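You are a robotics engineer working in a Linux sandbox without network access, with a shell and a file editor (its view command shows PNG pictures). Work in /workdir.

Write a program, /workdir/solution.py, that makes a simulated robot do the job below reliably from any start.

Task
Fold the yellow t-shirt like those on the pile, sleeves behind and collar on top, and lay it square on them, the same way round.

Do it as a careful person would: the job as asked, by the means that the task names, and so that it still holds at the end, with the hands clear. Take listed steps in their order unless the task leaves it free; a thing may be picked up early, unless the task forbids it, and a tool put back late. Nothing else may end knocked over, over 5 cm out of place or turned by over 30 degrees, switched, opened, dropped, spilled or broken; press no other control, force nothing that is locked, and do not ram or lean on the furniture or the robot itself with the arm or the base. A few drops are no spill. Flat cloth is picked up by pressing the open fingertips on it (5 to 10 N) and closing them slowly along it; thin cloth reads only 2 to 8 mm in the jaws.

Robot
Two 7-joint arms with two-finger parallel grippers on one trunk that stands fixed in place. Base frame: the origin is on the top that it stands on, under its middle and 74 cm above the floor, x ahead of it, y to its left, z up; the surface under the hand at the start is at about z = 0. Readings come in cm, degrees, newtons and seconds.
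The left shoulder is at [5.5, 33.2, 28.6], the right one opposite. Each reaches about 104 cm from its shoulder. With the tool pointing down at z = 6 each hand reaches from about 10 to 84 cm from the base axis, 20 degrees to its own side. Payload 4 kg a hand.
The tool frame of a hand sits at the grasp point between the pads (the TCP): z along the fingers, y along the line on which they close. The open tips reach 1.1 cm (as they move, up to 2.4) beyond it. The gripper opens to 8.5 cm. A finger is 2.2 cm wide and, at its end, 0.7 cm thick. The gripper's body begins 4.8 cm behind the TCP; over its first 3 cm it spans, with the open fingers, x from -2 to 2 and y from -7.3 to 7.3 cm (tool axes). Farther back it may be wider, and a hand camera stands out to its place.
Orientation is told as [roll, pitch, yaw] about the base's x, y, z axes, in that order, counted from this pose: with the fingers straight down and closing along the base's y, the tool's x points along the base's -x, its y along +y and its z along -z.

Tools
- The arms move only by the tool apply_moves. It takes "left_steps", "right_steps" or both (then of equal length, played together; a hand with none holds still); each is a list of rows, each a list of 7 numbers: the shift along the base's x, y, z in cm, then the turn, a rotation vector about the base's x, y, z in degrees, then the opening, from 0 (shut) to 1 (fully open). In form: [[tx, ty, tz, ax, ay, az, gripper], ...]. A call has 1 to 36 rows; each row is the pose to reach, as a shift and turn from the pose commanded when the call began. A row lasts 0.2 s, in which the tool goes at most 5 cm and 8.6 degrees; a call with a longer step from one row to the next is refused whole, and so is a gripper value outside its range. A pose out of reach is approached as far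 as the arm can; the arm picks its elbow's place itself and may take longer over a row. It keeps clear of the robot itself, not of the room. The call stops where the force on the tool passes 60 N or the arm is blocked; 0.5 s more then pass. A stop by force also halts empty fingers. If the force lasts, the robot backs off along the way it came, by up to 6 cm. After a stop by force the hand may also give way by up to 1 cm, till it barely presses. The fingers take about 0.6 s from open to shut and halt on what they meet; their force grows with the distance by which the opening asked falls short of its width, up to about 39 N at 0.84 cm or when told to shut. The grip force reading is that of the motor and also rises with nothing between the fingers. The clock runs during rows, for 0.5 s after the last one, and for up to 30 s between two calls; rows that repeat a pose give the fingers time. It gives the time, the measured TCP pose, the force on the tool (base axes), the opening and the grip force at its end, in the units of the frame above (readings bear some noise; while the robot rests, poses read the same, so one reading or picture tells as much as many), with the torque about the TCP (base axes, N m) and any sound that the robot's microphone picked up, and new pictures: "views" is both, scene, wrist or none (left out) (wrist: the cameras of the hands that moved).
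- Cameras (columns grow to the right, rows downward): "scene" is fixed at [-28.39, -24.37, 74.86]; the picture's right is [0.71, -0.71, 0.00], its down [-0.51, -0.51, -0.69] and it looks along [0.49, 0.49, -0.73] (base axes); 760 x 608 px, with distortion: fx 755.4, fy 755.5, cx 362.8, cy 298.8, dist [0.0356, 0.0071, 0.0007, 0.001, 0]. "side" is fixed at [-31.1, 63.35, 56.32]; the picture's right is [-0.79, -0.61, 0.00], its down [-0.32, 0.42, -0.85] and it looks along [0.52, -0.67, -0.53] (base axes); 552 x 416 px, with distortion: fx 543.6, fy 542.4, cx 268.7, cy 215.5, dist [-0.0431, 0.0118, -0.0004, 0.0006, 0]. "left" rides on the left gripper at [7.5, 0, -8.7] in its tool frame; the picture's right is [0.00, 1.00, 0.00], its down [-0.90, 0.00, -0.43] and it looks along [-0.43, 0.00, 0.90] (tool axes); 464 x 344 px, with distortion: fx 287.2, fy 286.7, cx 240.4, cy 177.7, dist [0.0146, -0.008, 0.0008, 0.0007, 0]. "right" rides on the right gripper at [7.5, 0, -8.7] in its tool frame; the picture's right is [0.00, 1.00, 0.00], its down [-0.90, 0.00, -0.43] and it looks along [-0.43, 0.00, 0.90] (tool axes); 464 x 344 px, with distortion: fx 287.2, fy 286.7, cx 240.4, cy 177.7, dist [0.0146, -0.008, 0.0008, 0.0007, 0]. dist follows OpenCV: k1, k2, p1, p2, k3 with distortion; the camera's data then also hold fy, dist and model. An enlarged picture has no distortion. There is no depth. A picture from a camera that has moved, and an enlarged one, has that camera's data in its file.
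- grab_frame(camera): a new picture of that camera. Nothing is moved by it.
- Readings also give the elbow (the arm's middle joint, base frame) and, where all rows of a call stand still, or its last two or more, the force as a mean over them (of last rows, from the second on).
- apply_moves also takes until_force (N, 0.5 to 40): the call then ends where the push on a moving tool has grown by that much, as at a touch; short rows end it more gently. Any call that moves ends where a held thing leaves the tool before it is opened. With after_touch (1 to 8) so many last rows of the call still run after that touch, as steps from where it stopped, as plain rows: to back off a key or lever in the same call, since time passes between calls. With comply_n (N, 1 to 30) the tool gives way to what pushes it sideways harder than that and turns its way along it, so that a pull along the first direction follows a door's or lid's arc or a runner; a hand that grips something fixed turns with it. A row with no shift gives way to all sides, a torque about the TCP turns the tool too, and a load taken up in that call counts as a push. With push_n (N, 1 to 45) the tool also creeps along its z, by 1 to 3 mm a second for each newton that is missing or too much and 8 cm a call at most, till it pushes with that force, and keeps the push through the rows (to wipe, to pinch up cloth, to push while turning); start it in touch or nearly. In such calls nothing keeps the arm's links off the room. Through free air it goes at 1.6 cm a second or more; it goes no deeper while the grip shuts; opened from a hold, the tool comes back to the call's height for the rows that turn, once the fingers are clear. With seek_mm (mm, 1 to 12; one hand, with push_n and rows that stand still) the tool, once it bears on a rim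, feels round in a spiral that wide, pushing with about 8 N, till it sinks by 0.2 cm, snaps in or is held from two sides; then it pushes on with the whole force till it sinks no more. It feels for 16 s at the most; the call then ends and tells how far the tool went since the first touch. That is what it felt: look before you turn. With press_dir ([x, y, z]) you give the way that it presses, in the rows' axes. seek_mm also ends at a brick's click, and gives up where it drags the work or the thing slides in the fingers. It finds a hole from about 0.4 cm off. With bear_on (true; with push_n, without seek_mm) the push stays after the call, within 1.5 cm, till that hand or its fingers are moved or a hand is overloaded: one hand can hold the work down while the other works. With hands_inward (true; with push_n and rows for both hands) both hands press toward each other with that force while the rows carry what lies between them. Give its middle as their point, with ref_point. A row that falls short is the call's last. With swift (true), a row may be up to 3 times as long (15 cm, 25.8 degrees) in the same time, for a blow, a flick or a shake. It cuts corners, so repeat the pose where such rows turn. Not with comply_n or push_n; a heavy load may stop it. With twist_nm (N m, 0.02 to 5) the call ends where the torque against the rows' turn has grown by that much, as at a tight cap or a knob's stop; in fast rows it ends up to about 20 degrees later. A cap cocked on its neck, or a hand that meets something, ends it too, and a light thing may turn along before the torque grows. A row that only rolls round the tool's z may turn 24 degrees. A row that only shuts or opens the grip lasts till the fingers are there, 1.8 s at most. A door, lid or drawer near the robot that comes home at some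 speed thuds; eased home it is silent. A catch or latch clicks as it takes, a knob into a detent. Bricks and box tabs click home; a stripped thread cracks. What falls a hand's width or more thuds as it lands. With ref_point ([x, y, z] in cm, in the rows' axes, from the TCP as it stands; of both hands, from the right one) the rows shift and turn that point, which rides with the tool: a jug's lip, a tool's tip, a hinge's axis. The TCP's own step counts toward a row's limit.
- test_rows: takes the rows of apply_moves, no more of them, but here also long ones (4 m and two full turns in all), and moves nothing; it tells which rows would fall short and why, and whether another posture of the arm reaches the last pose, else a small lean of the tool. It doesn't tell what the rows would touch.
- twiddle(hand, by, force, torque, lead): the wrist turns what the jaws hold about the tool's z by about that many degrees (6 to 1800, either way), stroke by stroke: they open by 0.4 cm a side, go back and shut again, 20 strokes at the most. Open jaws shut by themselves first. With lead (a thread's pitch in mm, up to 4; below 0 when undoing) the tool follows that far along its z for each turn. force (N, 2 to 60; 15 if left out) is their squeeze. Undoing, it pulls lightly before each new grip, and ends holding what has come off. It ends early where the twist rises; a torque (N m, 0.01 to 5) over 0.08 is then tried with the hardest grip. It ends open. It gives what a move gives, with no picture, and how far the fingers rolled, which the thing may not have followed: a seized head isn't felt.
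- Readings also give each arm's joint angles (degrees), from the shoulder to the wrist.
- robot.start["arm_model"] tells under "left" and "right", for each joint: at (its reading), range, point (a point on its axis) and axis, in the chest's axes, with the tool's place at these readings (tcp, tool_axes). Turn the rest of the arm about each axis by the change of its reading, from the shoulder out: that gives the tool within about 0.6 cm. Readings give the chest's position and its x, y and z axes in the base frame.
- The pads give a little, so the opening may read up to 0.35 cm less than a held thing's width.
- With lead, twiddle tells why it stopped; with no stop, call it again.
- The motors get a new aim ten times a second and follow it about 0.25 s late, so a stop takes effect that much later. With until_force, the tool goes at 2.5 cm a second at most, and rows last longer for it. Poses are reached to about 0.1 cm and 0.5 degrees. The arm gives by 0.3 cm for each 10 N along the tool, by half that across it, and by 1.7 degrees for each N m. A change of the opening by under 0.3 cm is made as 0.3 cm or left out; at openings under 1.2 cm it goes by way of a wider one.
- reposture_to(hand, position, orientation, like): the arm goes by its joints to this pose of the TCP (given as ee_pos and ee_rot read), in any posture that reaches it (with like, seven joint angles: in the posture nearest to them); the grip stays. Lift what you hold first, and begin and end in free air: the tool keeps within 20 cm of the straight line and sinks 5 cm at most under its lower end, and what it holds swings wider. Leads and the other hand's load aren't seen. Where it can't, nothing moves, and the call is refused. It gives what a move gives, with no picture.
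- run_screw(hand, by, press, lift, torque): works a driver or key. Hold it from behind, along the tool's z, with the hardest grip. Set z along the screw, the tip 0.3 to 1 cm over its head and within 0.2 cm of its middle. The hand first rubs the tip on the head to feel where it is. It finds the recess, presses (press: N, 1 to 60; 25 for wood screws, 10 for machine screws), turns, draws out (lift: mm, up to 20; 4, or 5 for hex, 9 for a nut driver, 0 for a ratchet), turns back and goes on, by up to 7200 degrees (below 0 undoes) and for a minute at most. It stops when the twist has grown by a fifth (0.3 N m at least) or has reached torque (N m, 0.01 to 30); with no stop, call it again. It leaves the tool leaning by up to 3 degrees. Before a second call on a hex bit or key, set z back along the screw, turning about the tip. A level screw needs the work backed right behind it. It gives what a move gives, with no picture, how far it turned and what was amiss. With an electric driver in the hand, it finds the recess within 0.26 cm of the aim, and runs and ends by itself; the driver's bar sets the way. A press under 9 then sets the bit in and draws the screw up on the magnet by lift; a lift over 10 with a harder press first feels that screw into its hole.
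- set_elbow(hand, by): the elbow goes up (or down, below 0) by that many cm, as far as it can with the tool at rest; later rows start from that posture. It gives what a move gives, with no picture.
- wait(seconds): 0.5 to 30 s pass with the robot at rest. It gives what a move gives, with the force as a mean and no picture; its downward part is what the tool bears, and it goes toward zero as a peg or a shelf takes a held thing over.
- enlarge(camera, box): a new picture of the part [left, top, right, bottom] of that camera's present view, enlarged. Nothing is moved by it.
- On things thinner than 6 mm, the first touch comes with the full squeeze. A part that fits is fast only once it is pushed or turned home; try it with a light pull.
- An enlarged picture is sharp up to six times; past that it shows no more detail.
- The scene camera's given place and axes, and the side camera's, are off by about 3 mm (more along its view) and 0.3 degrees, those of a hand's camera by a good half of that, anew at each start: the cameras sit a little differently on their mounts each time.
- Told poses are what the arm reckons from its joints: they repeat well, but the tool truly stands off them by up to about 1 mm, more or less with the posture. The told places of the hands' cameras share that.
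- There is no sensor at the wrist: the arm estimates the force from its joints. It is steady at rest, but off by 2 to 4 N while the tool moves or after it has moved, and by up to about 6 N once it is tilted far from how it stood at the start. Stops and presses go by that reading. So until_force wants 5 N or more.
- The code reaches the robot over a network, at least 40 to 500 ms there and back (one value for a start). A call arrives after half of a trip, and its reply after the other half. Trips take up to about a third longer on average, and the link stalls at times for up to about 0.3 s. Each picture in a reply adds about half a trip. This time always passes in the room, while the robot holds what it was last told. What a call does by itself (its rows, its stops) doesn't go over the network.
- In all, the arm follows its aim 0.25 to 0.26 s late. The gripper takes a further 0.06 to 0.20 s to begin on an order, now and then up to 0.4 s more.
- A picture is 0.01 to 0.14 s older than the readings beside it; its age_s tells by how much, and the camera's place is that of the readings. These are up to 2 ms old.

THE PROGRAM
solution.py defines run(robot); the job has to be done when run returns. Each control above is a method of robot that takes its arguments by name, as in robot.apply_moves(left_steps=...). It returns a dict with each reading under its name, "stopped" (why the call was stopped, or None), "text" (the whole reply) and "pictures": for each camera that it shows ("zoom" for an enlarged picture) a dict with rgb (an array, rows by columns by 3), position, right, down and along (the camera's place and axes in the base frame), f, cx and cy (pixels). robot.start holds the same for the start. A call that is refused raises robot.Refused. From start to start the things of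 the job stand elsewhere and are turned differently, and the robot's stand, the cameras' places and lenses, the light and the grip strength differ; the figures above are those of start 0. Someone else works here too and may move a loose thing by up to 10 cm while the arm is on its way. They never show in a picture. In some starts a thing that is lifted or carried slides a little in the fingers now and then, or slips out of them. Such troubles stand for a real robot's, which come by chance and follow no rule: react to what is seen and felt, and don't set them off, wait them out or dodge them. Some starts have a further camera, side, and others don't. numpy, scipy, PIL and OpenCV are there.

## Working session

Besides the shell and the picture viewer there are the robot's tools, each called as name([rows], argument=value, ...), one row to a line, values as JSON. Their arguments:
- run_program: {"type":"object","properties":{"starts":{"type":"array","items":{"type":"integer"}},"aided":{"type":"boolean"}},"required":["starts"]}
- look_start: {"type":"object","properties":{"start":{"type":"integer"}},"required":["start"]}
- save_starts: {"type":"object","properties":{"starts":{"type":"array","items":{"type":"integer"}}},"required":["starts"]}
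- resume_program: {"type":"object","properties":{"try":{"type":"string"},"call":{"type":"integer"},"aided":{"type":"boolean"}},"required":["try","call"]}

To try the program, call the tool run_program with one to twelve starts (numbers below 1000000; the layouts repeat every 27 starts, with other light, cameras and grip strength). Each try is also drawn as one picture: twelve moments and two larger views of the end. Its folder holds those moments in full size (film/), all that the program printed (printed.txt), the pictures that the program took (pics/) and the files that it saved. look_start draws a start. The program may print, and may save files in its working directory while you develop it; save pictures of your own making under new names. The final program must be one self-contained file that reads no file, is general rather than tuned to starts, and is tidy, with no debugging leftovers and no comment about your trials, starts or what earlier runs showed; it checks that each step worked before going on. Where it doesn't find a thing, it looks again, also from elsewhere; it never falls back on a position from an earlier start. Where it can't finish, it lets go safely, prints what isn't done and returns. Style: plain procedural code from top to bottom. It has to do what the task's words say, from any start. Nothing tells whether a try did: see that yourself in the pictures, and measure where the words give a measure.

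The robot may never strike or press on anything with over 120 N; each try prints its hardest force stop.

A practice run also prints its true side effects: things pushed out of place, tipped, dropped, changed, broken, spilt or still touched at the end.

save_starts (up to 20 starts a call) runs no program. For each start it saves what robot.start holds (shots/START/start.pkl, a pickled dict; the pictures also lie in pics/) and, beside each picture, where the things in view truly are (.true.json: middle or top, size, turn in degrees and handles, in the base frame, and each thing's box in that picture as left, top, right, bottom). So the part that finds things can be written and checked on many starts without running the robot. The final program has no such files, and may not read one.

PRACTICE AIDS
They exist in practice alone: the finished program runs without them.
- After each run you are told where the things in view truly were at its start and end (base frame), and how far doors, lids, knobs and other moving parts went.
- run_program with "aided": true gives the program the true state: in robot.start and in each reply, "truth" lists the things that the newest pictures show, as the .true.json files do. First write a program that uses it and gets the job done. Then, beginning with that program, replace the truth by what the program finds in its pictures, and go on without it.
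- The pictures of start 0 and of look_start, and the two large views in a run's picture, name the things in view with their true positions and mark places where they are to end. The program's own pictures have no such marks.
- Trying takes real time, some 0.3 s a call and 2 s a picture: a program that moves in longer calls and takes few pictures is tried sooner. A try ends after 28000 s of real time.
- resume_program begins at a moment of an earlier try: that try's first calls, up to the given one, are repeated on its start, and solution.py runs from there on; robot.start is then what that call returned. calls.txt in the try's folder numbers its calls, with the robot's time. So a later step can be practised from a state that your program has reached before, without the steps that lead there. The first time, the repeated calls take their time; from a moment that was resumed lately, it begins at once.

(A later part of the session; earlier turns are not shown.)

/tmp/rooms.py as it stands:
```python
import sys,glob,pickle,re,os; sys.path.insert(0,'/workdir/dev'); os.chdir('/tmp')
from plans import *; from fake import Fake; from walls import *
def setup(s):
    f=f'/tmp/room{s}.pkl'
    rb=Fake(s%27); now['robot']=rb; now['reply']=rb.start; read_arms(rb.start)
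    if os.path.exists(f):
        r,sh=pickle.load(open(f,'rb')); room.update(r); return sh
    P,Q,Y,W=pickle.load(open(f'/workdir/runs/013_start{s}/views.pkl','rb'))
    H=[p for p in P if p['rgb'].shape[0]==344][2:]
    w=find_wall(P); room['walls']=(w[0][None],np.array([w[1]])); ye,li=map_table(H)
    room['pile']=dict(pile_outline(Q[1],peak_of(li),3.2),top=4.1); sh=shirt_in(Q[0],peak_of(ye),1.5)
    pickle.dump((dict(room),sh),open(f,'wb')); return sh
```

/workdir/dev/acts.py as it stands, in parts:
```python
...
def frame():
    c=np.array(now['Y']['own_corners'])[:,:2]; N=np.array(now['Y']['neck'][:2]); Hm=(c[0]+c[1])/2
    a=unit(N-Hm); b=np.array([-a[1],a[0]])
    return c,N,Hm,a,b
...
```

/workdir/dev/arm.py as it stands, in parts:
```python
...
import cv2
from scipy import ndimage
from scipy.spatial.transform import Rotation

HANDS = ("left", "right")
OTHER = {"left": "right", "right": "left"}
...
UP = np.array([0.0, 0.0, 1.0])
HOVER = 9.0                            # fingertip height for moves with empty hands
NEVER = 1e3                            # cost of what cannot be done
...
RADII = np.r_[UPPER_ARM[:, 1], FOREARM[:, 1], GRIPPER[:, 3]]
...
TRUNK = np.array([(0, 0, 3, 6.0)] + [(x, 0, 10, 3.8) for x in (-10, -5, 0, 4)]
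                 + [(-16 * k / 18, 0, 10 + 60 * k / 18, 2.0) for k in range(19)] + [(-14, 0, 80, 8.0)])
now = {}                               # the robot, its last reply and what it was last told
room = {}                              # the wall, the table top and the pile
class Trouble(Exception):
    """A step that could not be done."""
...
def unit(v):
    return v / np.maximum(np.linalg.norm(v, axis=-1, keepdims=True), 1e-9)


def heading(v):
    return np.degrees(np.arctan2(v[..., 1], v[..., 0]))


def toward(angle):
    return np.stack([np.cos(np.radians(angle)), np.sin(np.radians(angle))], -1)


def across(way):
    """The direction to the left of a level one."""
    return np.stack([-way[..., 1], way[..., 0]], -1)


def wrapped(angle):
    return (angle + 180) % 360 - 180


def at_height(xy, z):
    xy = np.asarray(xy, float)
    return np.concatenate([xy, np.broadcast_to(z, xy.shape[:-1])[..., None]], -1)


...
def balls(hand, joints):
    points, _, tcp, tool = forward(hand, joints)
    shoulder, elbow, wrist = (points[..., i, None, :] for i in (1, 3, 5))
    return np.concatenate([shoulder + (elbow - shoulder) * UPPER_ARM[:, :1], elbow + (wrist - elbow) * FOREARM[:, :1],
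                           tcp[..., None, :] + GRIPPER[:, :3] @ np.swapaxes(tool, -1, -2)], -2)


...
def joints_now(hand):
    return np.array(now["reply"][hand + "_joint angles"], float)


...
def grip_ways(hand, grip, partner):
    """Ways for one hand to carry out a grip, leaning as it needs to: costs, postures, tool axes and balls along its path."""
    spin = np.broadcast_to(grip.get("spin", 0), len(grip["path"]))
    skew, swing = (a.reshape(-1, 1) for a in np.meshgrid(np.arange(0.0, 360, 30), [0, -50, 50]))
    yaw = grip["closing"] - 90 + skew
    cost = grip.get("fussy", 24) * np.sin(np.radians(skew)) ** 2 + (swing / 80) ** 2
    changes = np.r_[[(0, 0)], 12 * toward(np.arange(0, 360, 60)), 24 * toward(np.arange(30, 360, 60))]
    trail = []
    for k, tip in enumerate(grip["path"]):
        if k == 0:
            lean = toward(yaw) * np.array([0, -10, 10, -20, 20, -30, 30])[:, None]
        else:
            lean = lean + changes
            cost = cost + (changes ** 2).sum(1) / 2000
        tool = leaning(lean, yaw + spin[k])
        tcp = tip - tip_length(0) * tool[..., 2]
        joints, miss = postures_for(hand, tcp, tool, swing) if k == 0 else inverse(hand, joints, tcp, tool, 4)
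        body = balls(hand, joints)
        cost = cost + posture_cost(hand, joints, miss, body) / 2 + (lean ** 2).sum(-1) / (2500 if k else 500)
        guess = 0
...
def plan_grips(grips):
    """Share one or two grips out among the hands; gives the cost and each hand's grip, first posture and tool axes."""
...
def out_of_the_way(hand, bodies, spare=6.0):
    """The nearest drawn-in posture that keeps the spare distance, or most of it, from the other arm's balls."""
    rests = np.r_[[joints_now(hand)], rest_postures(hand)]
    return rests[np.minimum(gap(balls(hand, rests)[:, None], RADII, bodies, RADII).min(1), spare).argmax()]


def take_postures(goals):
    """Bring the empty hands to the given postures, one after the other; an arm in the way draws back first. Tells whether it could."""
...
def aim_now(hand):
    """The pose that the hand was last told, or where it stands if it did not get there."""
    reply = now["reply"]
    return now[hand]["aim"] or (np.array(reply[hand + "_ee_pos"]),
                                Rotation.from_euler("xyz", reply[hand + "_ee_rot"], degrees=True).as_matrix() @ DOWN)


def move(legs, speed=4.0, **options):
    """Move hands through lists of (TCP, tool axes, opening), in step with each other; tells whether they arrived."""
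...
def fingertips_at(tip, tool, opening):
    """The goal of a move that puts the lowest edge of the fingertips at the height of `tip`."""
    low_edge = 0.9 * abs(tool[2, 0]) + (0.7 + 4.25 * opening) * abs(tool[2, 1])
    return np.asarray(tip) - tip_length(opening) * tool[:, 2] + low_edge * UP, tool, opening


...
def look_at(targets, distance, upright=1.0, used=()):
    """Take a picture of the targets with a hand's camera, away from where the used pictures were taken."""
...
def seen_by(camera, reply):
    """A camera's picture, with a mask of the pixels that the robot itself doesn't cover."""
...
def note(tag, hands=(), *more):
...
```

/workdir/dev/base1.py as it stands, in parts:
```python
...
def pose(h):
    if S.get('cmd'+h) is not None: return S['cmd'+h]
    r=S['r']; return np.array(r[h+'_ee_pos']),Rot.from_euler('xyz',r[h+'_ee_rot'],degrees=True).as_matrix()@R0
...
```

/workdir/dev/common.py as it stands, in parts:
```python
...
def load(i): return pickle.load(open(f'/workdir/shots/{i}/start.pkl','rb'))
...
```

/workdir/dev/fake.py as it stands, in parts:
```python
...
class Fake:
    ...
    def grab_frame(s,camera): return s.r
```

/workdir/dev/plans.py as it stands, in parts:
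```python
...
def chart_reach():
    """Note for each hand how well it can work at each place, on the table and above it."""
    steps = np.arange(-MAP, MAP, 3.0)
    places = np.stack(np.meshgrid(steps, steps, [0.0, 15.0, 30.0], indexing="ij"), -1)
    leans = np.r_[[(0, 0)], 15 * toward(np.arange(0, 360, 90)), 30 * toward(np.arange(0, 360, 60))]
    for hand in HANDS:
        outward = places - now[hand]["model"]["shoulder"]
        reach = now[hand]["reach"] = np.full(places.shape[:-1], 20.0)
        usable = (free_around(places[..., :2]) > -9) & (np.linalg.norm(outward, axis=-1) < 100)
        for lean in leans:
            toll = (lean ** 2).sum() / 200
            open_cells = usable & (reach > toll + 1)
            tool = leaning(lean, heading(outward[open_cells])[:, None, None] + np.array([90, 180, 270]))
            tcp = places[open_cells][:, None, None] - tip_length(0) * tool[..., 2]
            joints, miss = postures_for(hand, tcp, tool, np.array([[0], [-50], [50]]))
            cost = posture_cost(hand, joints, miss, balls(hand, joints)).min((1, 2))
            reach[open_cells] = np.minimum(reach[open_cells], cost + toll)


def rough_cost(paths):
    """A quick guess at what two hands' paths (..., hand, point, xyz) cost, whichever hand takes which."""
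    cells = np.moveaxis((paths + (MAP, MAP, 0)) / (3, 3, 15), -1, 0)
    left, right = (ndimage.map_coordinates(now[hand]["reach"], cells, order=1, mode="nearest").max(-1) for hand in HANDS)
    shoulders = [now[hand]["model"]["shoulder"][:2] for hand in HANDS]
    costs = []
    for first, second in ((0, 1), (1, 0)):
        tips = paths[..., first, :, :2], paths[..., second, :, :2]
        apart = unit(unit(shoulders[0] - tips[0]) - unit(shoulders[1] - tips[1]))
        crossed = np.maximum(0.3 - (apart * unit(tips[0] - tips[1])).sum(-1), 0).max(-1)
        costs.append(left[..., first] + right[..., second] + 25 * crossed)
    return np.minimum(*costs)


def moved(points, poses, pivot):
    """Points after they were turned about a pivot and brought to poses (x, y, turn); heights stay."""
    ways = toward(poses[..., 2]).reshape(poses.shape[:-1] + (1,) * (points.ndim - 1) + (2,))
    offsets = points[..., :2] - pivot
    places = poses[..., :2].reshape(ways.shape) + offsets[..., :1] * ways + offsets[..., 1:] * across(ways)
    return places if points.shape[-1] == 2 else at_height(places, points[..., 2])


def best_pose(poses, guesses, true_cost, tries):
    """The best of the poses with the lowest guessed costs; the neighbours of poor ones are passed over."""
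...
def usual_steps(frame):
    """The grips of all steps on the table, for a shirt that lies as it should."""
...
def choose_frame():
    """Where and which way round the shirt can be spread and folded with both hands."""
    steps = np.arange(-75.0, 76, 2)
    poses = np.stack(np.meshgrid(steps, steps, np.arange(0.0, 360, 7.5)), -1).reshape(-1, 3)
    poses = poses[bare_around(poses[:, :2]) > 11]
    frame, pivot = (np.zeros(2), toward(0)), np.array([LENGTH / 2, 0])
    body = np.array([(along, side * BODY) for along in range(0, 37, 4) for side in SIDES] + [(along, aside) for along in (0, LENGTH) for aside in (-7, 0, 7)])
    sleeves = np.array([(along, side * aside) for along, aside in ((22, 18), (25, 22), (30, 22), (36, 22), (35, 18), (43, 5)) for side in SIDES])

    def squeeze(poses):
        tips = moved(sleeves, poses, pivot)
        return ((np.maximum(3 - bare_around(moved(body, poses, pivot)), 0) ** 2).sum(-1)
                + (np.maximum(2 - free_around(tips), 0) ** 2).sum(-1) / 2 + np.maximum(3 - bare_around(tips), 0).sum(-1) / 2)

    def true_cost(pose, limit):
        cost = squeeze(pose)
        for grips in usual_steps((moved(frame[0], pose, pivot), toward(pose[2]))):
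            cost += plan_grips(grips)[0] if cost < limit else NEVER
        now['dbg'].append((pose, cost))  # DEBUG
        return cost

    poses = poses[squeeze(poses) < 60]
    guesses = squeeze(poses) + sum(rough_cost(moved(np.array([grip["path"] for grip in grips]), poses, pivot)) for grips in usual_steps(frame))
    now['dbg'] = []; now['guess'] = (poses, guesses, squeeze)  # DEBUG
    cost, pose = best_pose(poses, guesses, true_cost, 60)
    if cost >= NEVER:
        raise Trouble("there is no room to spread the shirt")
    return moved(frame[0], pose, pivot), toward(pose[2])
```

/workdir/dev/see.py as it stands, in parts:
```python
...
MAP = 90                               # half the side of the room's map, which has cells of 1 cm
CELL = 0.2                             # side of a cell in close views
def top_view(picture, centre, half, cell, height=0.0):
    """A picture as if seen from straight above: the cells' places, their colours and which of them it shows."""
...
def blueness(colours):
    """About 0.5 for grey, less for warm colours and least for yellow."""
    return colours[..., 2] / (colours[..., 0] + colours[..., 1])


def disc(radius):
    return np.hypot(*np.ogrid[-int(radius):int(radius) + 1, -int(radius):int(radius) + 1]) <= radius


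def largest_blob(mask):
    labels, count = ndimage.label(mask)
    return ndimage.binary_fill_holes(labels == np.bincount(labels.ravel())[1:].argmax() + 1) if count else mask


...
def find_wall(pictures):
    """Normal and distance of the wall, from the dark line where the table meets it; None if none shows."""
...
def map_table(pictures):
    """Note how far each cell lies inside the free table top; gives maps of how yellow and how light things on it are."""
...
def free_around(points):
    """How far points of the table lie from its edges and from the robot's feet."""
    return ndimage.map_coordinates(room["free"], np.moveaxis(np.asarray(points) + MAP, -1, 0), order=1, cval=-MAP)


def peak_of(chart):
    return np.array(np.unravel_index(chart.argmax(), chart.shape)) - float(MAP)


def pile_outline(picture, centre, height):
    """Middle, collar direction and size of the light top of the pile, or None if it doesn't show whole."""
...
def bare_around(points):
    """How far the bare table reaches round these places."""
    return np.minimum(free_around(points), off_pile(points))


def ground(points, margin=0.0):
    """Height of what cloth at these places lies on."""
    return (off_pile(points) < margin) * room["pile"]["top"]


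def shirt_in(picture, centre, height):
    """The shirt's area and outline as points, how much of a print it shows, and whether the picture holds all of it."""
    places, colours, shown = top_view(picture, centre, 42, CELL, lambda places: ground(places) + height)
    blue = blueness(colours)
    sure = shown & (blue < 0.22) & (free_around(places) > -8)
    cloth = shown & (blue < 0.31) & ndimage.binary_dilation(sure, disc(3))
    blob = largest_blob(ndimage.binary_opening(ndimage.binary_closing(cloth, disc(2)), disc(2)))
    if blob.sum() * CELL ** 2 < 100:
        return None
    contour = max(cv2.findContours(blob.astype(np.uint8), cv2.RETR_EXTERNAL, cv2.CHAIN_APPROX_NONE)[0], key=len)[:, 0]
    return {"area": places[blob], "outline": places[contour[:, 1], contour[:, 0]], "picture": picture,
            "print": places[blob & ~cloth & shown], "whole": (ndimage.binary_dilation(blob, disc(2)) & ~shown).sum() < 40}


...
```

```bash
cd /workdir; grep -A14 '=== hem' runs/012_start5/log.txt | grep -v own | cut -c1-150 | head -8;  grep -B1 -A12 -m1 'move' <(grep -A60 '=== side' runs/012_start5/log.txt) | grep -v own| cut -c1-150; python - <<'E'
s=open('dev/see.py').read()
a=s.index('def shirt_in')
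s=s[:a]+'''def yellow_cells(pictures, centre, half, height):
    """Places, which of them show the shirt's colour, and which show at all; the first picture of a place counts."""
    blue = np.nan
    for picture in pictures:
        places, colours, shown = top_view(picture, centre, half, CELL, lambda places: ground(places) + height)
        blue = np.where(shown & np.isnan(blue), blueness(colours), blue)
    sure = (blue < 0.22) & (free_around(places) > -6)
    return places, (blue < 0.31) & ndimage.binary_dilation(sure, disc(3)), ~np.isnan(blue)


def shirt_in(pictures, centre, height):
    """The shirt's area, outline and print as points, and the parts of its outline that may be hidden; None if it doesn't show."""
    places, cloth, shown = yellow_cells(pictures, centre, 44, height)
    blob = largest_blob(ndimage.binary_opening(ndimage.binary_closing(cloth, disc(2)), disc(2)))
    if blob.sum() * CELL ** 2 < 60:
        return None
    contour = max(cv2.findContours(blob.astype(np.uint8), cv2.RETR_EXTERNAL, cv2.CHAIN_APPROX_NONE)[0], key=len)[:, 0]
    return {"area": places[blob], "outline": evenly(places[contour[:, 1], contour[:, 0]]), "height": height,
            "print": places[blob & ~cloth & shown],
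            "hidden": places[ndimage.binary_dilation(blob, disc(1)) & ~blob & ~shown & (free_around(places) > 1.5)]}


def evenly(outline):
    """A closed outline, smoothed, anticlockwise and with four points to the cm."""
    outline = ndimage.gaussian_filter1d(outline, 1.5, axis=0, mode="wrap")
    if (across(outline) * np.roll(outline, -1, 0)).sum() < 0:
        outline = outline[::-1]
    closed = np.r_[outline, outline[:1]]
    along = np.r_[0, np.linalg.norm(np.diff(closed, axis=0), axis=1).cumsum()]
    return np.stack([np.interp(np.arange(0, along[-1], 0.25), along, closed[:, i]) for i in (0, 1)], 1)


def has_moved(shirt, picture, centre):
    """Whether a close picture shows the shirt elsewhere than it was."""
    places, cloth, shown = yellow_cells([picture], centre, 9, shirt["height"])
    inside = np.zeros(cloth.shape, np.uint8)
    cv2.fillPoly(inside, [((shirt["outline"] - places[0, 0]) / CELL)[:, ::-1].round().astype(np.int32)], 1)
    gained = cloth & ~ndimage.binary_dilation(inside, disc(12))
    lost = shown & ~cloth & ndimage.binary_erosion(inside, disc(9), border_value=1)
    note('moved?', [], gained.sum() * CELL ** 2, lost.sum() * CELL ** 2, shown.sum() * CELL ** 2)
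    return (gained.sum() + lost.sum()) * CELL ** 2 > 12 + len(shirt["print"]) * CELL ** 2


def farthest(points, origin):
    return points[np.linalg.norm(points - origin, axis=1).argmax()]


def sleeves_in_heap(shirt):
    """Pinches and their closing directions for the two sleeves of a crumpled shirt, the one that goes left first."""
    outline, area = shirt["outline"], shirt["area"]
    best = (-NEVER, None)
    for count in range(24, 44):        # a cuff shows as a straight edge between two square corners
        ends = np.roll(outline, -count, 0)
        inward = across(unit(ends - outline))
        bulge = np.ptp([((np.roll(outline, -k, 0) - outline) * inward).sum(1) for k in range(2, count - 1)], axis=0)
        squareness = np.minimum((unit(np.roll(outline, 5, 0) - outline) * inward).sum(1), (unit(np.roll(ends, -5, 0) - ends) * inward).sum(1))
        score = squareness - 1.5 * bulge
        i = score.argmax()
        best = max(best, (score[i], np.array([outline[i], ends[i]]), inward[i]), key=lambda found: found[0])
    _, cuff, inward = best
    middle = cuff.mean(0)
    core = area[cKDTree(outline).query(area)[0] > 2.0]        # leaves out narrow tips, such as the collar's
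    lobe = farthest(core, middle)
    collar = farthest(outline[np.linalg.norm(outline - lobe, axis=1) > 5], middle)
    leftward = across(unit(lobe - middle))
    collar_side = np.sign((collar - lobe) @ leftward)
    corner = cuff[(collar_side * cuff @ leftward).argmax()]
    pinches = [lobe + unit(lobe - middle), corner + 1.0 * unit(middle - corner) + 0.5 * inward]
    closings = [heading(leftward), heading(inward)]
    now['dbg'] = (best[0], cuff, collar)  # DEBUG
    return np.array(pinches)[::int(collar_side)], np.array(closings)[::int(collar_side)]
'''
open('dev/see.py','w').write(s)
s=open('dev/arm.py').read()
s=s.replace("from scipy import ndimage\n","from scipy import ndimage, sparse\nfrom scipy.spatial import cKDTree\n")
open('dev/arm.py','w').write(s)
E
cat > /tmp/h1.py <<'E'
from rooms import *
ims=[]
for s in (27,28,29,30,31,34,39,45,47,49,50,52):
    setup(s); P,Q,Y,W=pickle.load(open(f'/workdir/runs/013_start{s}/views.pkl','rb')); c=np.array(Y['centre'][:2])
    sh=shirt_in([Q[0]],c,1.2); k=np.array(Y['own_corners'])[2:,:2]; p,cl=sleeves_in_heap(sh)
    print(s,len(sh['hidden']),round(now['dbg'][0],2),np.linalg.norm(p-k,axis=1).round(1))
    pl,col,_=top_view(Q[0],c,15,0.1,1.2); v=col[::-1,::-1]; v=np.clip((v/np.percentile(v.max(2),97))*245,0,255).astype(np.uint8).copy()
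    px=lambda p:((np.array(p[:2])-c)[::-1]/-0.1+150).astype(int).tolist()
    for q,a in zip(p,cl): cv2.line(v,px(q-1.7*toward(a)),px(q+1.7*toward(a)),(0,0,255),2)
    for q in k: cv2.circle(v,px(q),3,(255,0,0),-1)
    cv2.circle(v,px(now['dbg'][2]),3,(0,200,0),-1); ims.append(v)
cv2.imwrite('/workdir/dev/v.png',np.vstack([np.hstack(ims[i:i+4]) for i in (0,4,8)])[...,::-1])
E
cd /tmp; OMP_NUM_THREADS=1 python h1.py
```

```text
[285s t=38.5] === hem 5.6 {'left': ([35.5, 26.5, 0.1], [-0.01, 0.17, -0.98], 0), 'right': ([36.6, 1.8, 0.1], [0.0, 0.0, -1.0], 0)} 
[292s t=45.9] hop [ 1.  0.  2. -0. -1. -0.  2.] 122 
[297s t=50.0] hop [-2.  0. -3. -0.  1.  0. -1.] 65 
[300s t=53.7] hop [ 0.  0.  0. -0.  0.  0. -0.] 58 
[306s t=55.3] move True 
     left [35.48, 26.06, 2.68] [0.2, 10.1, -87.4] F [-0.3, 0.3, 5.8] open 3.04 [30, 34, 11, 130, 10, 20, -123]
     right [36.69, 1.85, 2.57] [-0.1, 0.1, -87.1] F [0.2, 0.9, 3.6] open 2.95 [48, 43, -1, 103, 0, 34, 44]
[364s t=60.9] move True 
[477s t=94.5] hop [ 1.  0.  1. -0. -0.  0.  0.] 41 
[483s t=96.1] move True 
     right [24.72, -6.78, 2.56] [0.1, 0.0, 4.5] F [-0.2, 0.9, 4.8] open 2.95 [54, 34, -1, 130, 1, 16, 129]
     left [47.2, 0.72, 2.6] [0.4, -0.1, 4.6] F [-0.3, -0.1, 2.9] open 3.04 [24, 51, -24, 89, 26, 46, 117]
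[536s t=101.7] move True 
     right [24.69, -6.66, 2.6] [0.4, -0.1, 4.6] F [-1.6, 2.6, 3.3] open 0.24 [54, 34, -1, 130, 1, 16, 129]
     left [47.26, 0.78, 2.64] [0.5, -0.3, 4.6] F [0.1, 0.8, 3.6] open 0.24 [24, 51, -24, 89, 26, 46, 117]
[562s t=104.7] move True 
     right [23.07, 12.62, 3.69] [0.1, 0.0, 4.5] F [-1.1, 2.0, 1.7] open 0.24 [70, 43, 1, 98, -2, 39, 117]
     left [46.47, 8.86, 3.34] [0.4, -0.1, 4.6] F [-0.4, 0.1, 0.7] open 0.24 [16, 45, -23, 100, 27, 40, 122]
[577s t=107.1] move True 
27 0 0.74 [0.3 0.9]
28 0 0.69 [0.5 1.4]
29 0 0.75 [0.7 0.9]
30 0 0.68 [0.5 1. ]
31 0 0.91 [0.7 1.2]
34 0 0.8 [0.6 0.9]
39 0 0.84 [0.8 1. ]
45 0 0.77 [0.6 0.9]
47 0 -0.0 [15.5 17.4]
49 0 0.73 [1.  1.1]
50 0 0.67 [0.8 1.2]
52 0 0.72 [0.5 1. ]
```

View /workdir/dev/v.png

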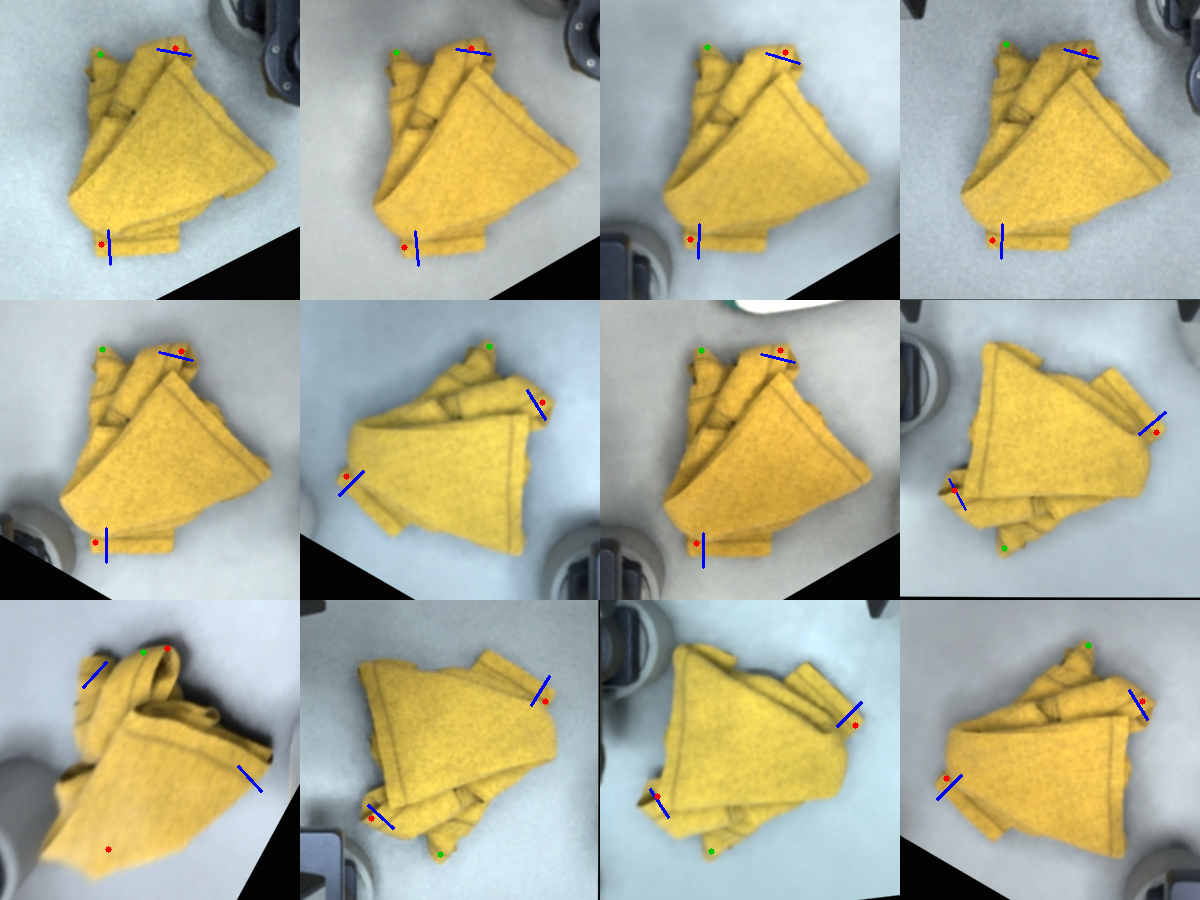

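```bash
cd /workdir; tail -12 runs/013_start47/log.txt | cut -c1-140; python - <<'E'
s=open('dev/see.py').read()
s=s.replace("pinches = [lobe + unit(lobe - middle), corner + 1.0 * unit(middle - corner) + 0.5 * inward]","pinches = [lobe + 1.4 * unit(lobe - middle), corner + 1.2 * unit(middle - corner) - 0.1 * inward]")
s=s.replace('''    """Pinches and their closing directions for the two sleeves of a crumpled shirt, the one that goes left first."""''','''    """Pinches and closing directions for the sleeves of a crumpled shirt, the one that goes left first; None if no cuff shows."""''')
s=s.replace('''    _, cuff, inward = best
''','''    score, cuff, inward = best
    note('cuff score', [], round(score, 2))
    if score < 0.35:
        return None
''')
s=s.replace("    now['dbg'] = (best[0], cuff, collar)  # DEBUG\n","")
open('dev/see.py','w').write(s)

s=open('dev/arm.py').read()
s=s.replace('''        if k == 0:
            lean = toward(yaw) * np.array([0, -10, 10, -20, 20, -30, 30])[:, None]
        else:''','''        if k == 0 or grip.get("press"):        # both fingertips stay at one height
            lean = toward(yaw + spin[k]) * np.array([0, -10, 10, -20, 20, -30, 30])[:, None]
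        else:''')
open('dev/arm.py','w').write(s)

s=open('dev/plans.py').read()
s=s.replace('''            reach[open_cells] = np.minimum(reach[open_cells], cost + toll)
''','''            reach[open_cells] = np.minimum(reach[open_cells], cost + toll)
        reach += 3 * ndimage.distance_transform_edt(reach >= 20, sampling=(1, 1, 5))
''')
s=s.replace('''    left, right = (ndimage.map_coordinates(now[hand]["reach"], cells, order=1, mode="nearest").max(-1) for hand in HANDS)
''','''    reach = np.array([ndimage.map_coordinates(now[hand]["reach"], cells, order=1, mode="nearest") for hand in HANDS])
    left, right = (reach.max(-1) + reach.mean(-1)) / 2
''')
s=s.replace('''        crossed = np.maximum(0.3 - (apart * unit(tips[0] - tips[1])).sum(-1), 0).max(-1)
        costs.append(left[..., first] + right[..., second] + 25 * crossed)''','''        crossed = (1 - (apart * unit(tips[0] - tips[1])).sum(-1)).max(-1)
        costs.append(left[..., first] + right[..., second] + 8 * crossed)''')
s=s.replace('''        for grips in usual_steps((moved(frame[0], pose, pivot), toward(pose[2]))):
''','''        steps = usual_steps((moved(frame[0], pose, pivot), toward(pose[2])))
        for grips in sorted(steps, key=lambda grips: -rough_cost(paths_of(grips))):
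''')
s=s.replace("rough_cost(moved(np.array([grip[\"path\"] for grip in grips]), poses, pivot))","rough_cost(moved(paths_of(grips), poses, pivot))")
s=s.replace("def rough_cost(paths):",'''def paths_of(grips):
    return np.array([grip["path"] for grip in grips])


def rough_cost(paths):''')
s=s.replace("true_cost, 60)","true_cost, 130)")
s+='''

def plan_slide(shirt, grips_for, fixed_end):
    """Poses (x, y, turn) through which to slide the shirt, to one where the grips that `grips_for(pose)` gives can be done."""
    pivot = shirt["area"].mean(0)
    steps, turns = np.arange(-70.0, 71, 2), np.arange(-195.0, 196, 15)
    poses = np.stack(np.meshgrid(steps + pivot[0] % 2, steps + pivot[1] % 2, turns, indexing="ij"), -1)
    start = np.linalg.norm(poses - (*pivot, 0), axis=-1).argmin()
    cells, poses = np.arange(poses[..., 0].size).reshape(poses.shape[:-1]), poses.reshape(-1, 3)
    spare = bare_around(poses[:, :2])
    spare[spare > 3] = bare_around(moved(shirt["outline"][::10], poses[spare > 3], pivot)).min(-1)
    spare[bare_around(poses[:, :2]) <= 3] = -9
    press = np.moveaxis(at_height(poses[:, :2] + MAP, 0) / 3, -1, 0)
    reach = np.min([ndimage.map_coordinates(now[hand]["reach"], press, order=1, mode="nearest") for hand in HANDS], axis=0)
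    toll = 1 + np.maximum(2.5 - spare, 0) ** 3 / 3 + reach / 4
    rows, columns, lengths = [], [], []
    for step in ((1, 0, 0), (0, 1, 0), (1, 1, 0), (1, -1, 0), (0, 0, 1), (1, 0, 1), (1, 0, -1), (0, 1, 1), (0, 1, -1)):
        rows.append(cells[1:-1, 1:-1, 1:-1].ravel())
        columns.append(np.roll(cells, step, (0, 1, 2))[1:-1, 1:-1, 1:-1].ravel())
        lengths.append(np.linalg.norm(step) * (toll[rows[-1]] + toll[columns[-1]]))
    graph = sparse.csr_matrix((np.concatenate(lengths), (np.concatenate(rows), np.concatenate(columns))), (cells.size,) * 2)
    effort, before = sparse.csgraph.dijkstra(graph, False, start, return_predecessors=True)
    effort = effort / 25 + 2 * np.maximum(2 - spare, 0) ** 2
    goals = np.flatnonzero(effort < effort.min() + 30)
    paths = paths_of(grips_for(poses[start]))
    if fixed_end:
        pinches = moved(paths[:, :1], poses[goals], pivot)
        ends = np.broadcast_to(paths[:, -1:], pinches.shape)
        twist = wrapped(heading(np.diff(pinches, axis=1)) - heading(np.diff(ends, axis=1)))[:, 0, 0]
        effort[goals] += (twist / 50) ** 2 + np.linalg.norm((pinches - ends).mean(1)[:, 0], axis=1) / 12
        guesses = rough_cost(np.concatenate([pinches, ends], 2))
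    else:
        guesses = rough_cost(moved(paths, poses[goals], pivot))

    def true_cost(pose, _):
        return effort[np.abs(poses - pose).sum(1).argmin()] + plan_grips(grips_for(pose))[0]

    cost, goal = best_pose(poses[goals], effort[goals] + guesses, true_cost, 45)
    if cost >= NEVER:
        return None
    route = [np.abs(poses - goal).sum(1).argmin()]
    while route[-1] != start:
        route.append(before[route[-1]])
    note('slide plan', [], round(cost, 1), round(effort[route[0]], 1), poses[route[-1]].round(), goal.round(), spare[route].min().round(1))
    route = ndimage.uniform_filter1d(poses[route[::-1]], 3, axis=0, mode="nearest")
    return np.r_[[poses[start]], route[2:-2:2], [goal]]
'''
open('dev/plans.py','w').write(s)
E
cat > dev/job.py <<'E'
from plans import *

# ---------------------------------------------------------------- looking

def ring(centre, radius, height=0.0):
    return at_height(centre + np.r_[[(0, 0)], radius * toward(np.arange(0, 360, 45))], height)


def survey():
    """Look all round for the wall and the table's edges; gives the rough places of the shirt and the pile."""
    robot, own = now["robot"], []
    first = [seen_by(camera, robot.start) for camera in robot.start["pictures"]]
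    body = np.concatenate([TRUNK] + [np.r_[np.c_[balls(hand, joints_now(hand)), RADII], now[hand]["model"]["column"]] for hand in HANDS])
    normals = toward(np.arange(0, 360, 22.5))
    room["walls"] = (normals, (body[:, :2] @ normals.T + body[:, 3:]).max(0) + 4)    # till the wall is known, the arms stay drawn in
    for ways, lead in (((45, 315, 225, 135), 2.5), ((90, 0, 270, 180), 1.2)):
        for way in ways:
            own += look_at(at_height([far * toward(way + aside) for far in (15, 30, 45, 60) for aside in range(-40, 41, 20)], 0), 66, 0.1)
        wall = find_wall(first + own, lead)
        if wall:
            room["walls"] = (wall[0][None], np.array([wall[1]]))
            yellow, light = map_table(own)
            note('survey', [], round(heading(wall[0])), wall[1], np.round(now['dbg']), peak_of(yellow), peak_of(light))
            return peak_of(yellow), peak_of(light)
    raise Trouble("the wall behind the table doesn't show")


def find_pile(guess):
    """Measure the pile from a picture and, the first time, its height by touch."""
    used, top = [], room.get("pile", {}).get("top")
    for radius in (15, 15, 24, 32):
        pictures = look_at(ring(guess, radius, 3), 2.4 * radius, used=used)
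        used += pictures
        pile = pictures and pile_outline(pictures[0], guess, (top or 4) - 0.9)
        if pile and top is None:
            top = press_on({"path": at_height([pile["middle"]] * 2, [9, 3]), "closing": heading(pile["way"])}, 5)
            pile = pile_outline(pictures[0], pile["middle"], top - 0.9)
        if pile and np.linalg.norm(pile["middle"] - guess) < radius - 9:
            room["pile"] = dict(pile, top=top)
            note('pile', [], pile['middle'].round(1), round(heading(pile['way']), 1), pile['size'].round(1), round(top, 2), now.get('Wh'))
            return
        guess = pile["middle"] if pile else guess
    raise Trouble("the pile doesn't show")


def find_shirt(expected, height, used=()):
    """The shirt as it lies now, looked for round the expected points and then farther afield."""
    used, centre = list(used), (expected.min(0) + expected.max(0)) / 2
    for attempt in range(5):
        rim = expected[(expected @ toward(np.arange(0, 360, 30)).T).argmax(0)]
        rim = rim + (3 + 2 * attempt) * unit(rim - centre)
        targets = at_height(np.r_[rim, (rim + centre) / 2], 0)
        distance = 14 + 1.4 * np.linalg.norm(rim - centre, axis=1).max()
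        pictures = look_at(targets, distance, used=used)
        shirt = pictures and shirt_in(pictures, centre, height)
        if shirt and 25 < len(shirt["hidden"]) and np.linalg.norm(shirt["area"].mean(0) - centre) < 8:
            pictures += look_at(np.r_[targets, at_height(shirt["hidden"][::len(shirt["hidden"]) // 24], 0)], distance, used=used + pictures)
            shirt = shirt_in(pictures, centre, height)
        used += pictures
        if shirt:
            slant = np.linalg.norm(pictures[0]["position"][:2] - shirt["area"].mean(0)) / pictures[0]["position"][2]
            note('shirt', [], len(pictures), shirt['area'].mean(0).round(1), round(len(shirt['area']) * CELL ** 2), 'hidden', len(shirt['hidden']), 'slant', round(slant, 2))
            if (len(shirt["hidden"]) <= 25 + 25 * attempt) and slant < 0.5 + 0.15 * attempt:
                return dict(shirt, pictures=used)
            expected = shirt["outline"]
            centre = (expected.min(0) + expected.max(0)) / 2
        else:
            expected = centre + (expected - centre) * 1.4
    raise Trouble("the shirt doesn't show whole")


# ---------------------------------------------------------------- handling cloth

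def approach(grips):
    """Bring the hands over their grips; gives the plan."""
    cost, plan = plan_grips(grips)
    note('plan', [], round(cost, 1), {h: (np.round(p['path'][0], 1).tolist(), np.round(p['tools'][0][:, 2], 2).tolist(), round(heading(p['tools'][0][:, 1]) - p['closing']) % 180) for h, p in (plan or {}).items()})
    if plan is None:
        raise Trouble("the hands can't reach")
    goals = {hand: grip["joints"] for hand, grip in plan.items()}
    if len(plan) == 1:
        (hand, grip), = plan.items()
        goals[OTHER[hand]] = out_of_the_way(OTHER[hand], grip["bodies"])
    if not take_postures(goals):
        raise Trouble("the arms find no way past each other")
    return plan


def follow(legs, speed):
    """Move through all goals, also where the robot ends a call early at a row that it can't quite reach."""
    done, count = 0, len(next(iter(legs.values())))
    while done < count and not move({hand: leg[done:] for hand, leg in legs.items()}, speed):
        if now["reply"]["stopped"] and "short" not in now["reply"]["text"]:
            return False
        apart = sum(np.linalg.norm([goal[0] - aim_now(hand)[0] for goal in leg[done:]], axis=1) for hand, leg in legs.items())
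        done += apart.argmin() + 1
    return True


def withdraw(wipes):
    """Open the hands a little, stroke the pinched cloth flat by the given shifts, and lift them clear."""
    legs = {}
    for hand, wipe in wipes.items():
        tcp, tool = aim_now(hand)
        opening, end = max(0.4, now[hand]["opening"]), tcp + at_height(wipe, 0.6)
        legs[hand] = [(tcp, tool, opening), (tcp + at_height(0.6 * wipe, 0.1), tool, opening), (end, tool, opening),
                      (end + 2 * UP, tool, opening), (end + max(HOVER + 3.5 - end[2], 6) * UP, tool, 1)]
    follow(legs, 3)


def holding(hands):
    return all(now["reply"][hand + "_opening"] > 0.06 for hand in hands)


def carry(grips, shirt):
    """Pinch the shirt, take it along the grips' paths and let go; tells whether it was held all the way."""
    plan = approach(grips)
    hand = next(iter(plan))
    if has_moved(shirt, seen_by(hand, now["robot"].grab_frame(camera=hand)), plan[hand]["path"][0, :2]):
        return False
    openings = {hand: grip.get("opening", 0.37) for hand, grip in plan.items()}
    move({hand: [fingertips_at(grip["path"][0] + z * UP, grip["tools"][0], openings[hand]) for z in (3, 1.2, 0)]
          for hand, grip in plan.items()}, 2.5)
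    if not grips[0].get("press"):
        openings = dict.fromkeys(plan, 0)
        move({hand: [(aim_now(hand)[0] + 0.08 * UP, aim_now(hand)[1], 0)] for hand in plan})
    held = holding(plan) and follow({hand: [fingertips_at(tip, tool, openings[hand]) for tip, tool in zip(grip["path"][1:], grip["tools"][1:])]
                                     for hand, grip in plan.items()}, 3.5) and holding(plan)
    withdraw({hand: grip.get("wipe", np.zeros(2)) * held for hand, grip in plan.items()})
    note('carried', [], held)
    return held


def press_on(grip, force):
    """Set the open fingertips down on something and, along the grip's path, slide it; gives the height of the touch."""
    (hand, grip), = approach([dict(grip, press=True, fussy=1)]).items()
    start, tool, opening = grip["path"][0], grip["tools"][0], grip.get("opening", 0.8)
    move({hand: [fingertips_at(at_height(start[:2], 6.5), tool, opening)]})
    table_level = fingertips_at(at_height(start[:2], 0), tool, opening)
    move({hand: [table_level]}, 1, until_force=force)
    height = now["reply"][hand + "_ee_pos"][2] - table_level[0][2]
    if np.ptp(grip["path"][:, :2], axis=0).any() or np.any(grip.get("spin", 0)):
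        follow({hand: [fingertips_at(at_height(tip[:2], height - 0.05), tool, opening) for tip, tool in zip(grip["path"][1:], grip["tools"][1:])]}, 2.5)
    withdraw({hand: np.zeros(2)})
    return height


def within_reach(shirt, grips_of, fixed_end=False):
    """Slide the shirt, if need be, to where both hands can do `grips_of(shirt, shift)`; gives the shirt and how far it was turned."""
    turned = 0
    for attempt in range(6):
        pivot = shirt["area"].mean(0)
        grips_at = grips_of(shirt, turned)
        cost = plan_grips(grips_at(lambda points: points, 0))[0]
        note('reach', [], round(cost, 1))
        if cost < 15 + 10 * attempt:
            break
        route = plan_slide(shirt, lambda pose: grips_at(lambda points: moved(points, pose, pivot), pose[2]), fixed_end)
        if route is None or np.abs(route[-1] - route[0]).max() < 1:
            break
        for count in range(len(route), 1, -1):
            grip = {"path": at_height(route[:count, :2], 1.0), "spin": route[:count, 2], "closing": 0, "press": True, "fussy": 1}
            if plan_grips([grip])[0] < 30 + 3 * count:
                break
        press_on(grip, 7)
        turned += route[count - 1, 2]
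        shirt = find_shirt(moved(shirt["outline"], route[count - 1], pivot), shirt["height"])
    return shirt, turned
E
```

```text
[48s t=36.8] hop [ 0. -0.  0. -0. -0.  0. -0.] 89 
[48s t=36.8] look left 1.5 
[55s t=40.2] hop [ 5. -0.  6.  0. -0. -0.  0.] 52 
[58s t=42.9] hop [-3.  0. -3. -0. -0. -0. -0.] 37 
[63s t=46.3] hop [ 0. -0.  0.  0. -0. -0.  0.] 58 
[63s t=46.3] look right 1.2 
[72s t=53.7] hop [ 0. -0.  0.  0.  0. -0.  0.] 125 
[80s t=58.8] hop [ 0. -0. -0.  0.  0. -0. -0.] 85 
[80s t=58.8] look right 8.5 
[86s t=61.8] hop [-0. -0. -1.  0.  0. -0. -0.] 40 
[89s t=65.2] hop [-1.  0. -1. -0.  1.  0. -0.] 52 
[89s t=65.2] look left 0.7 
```

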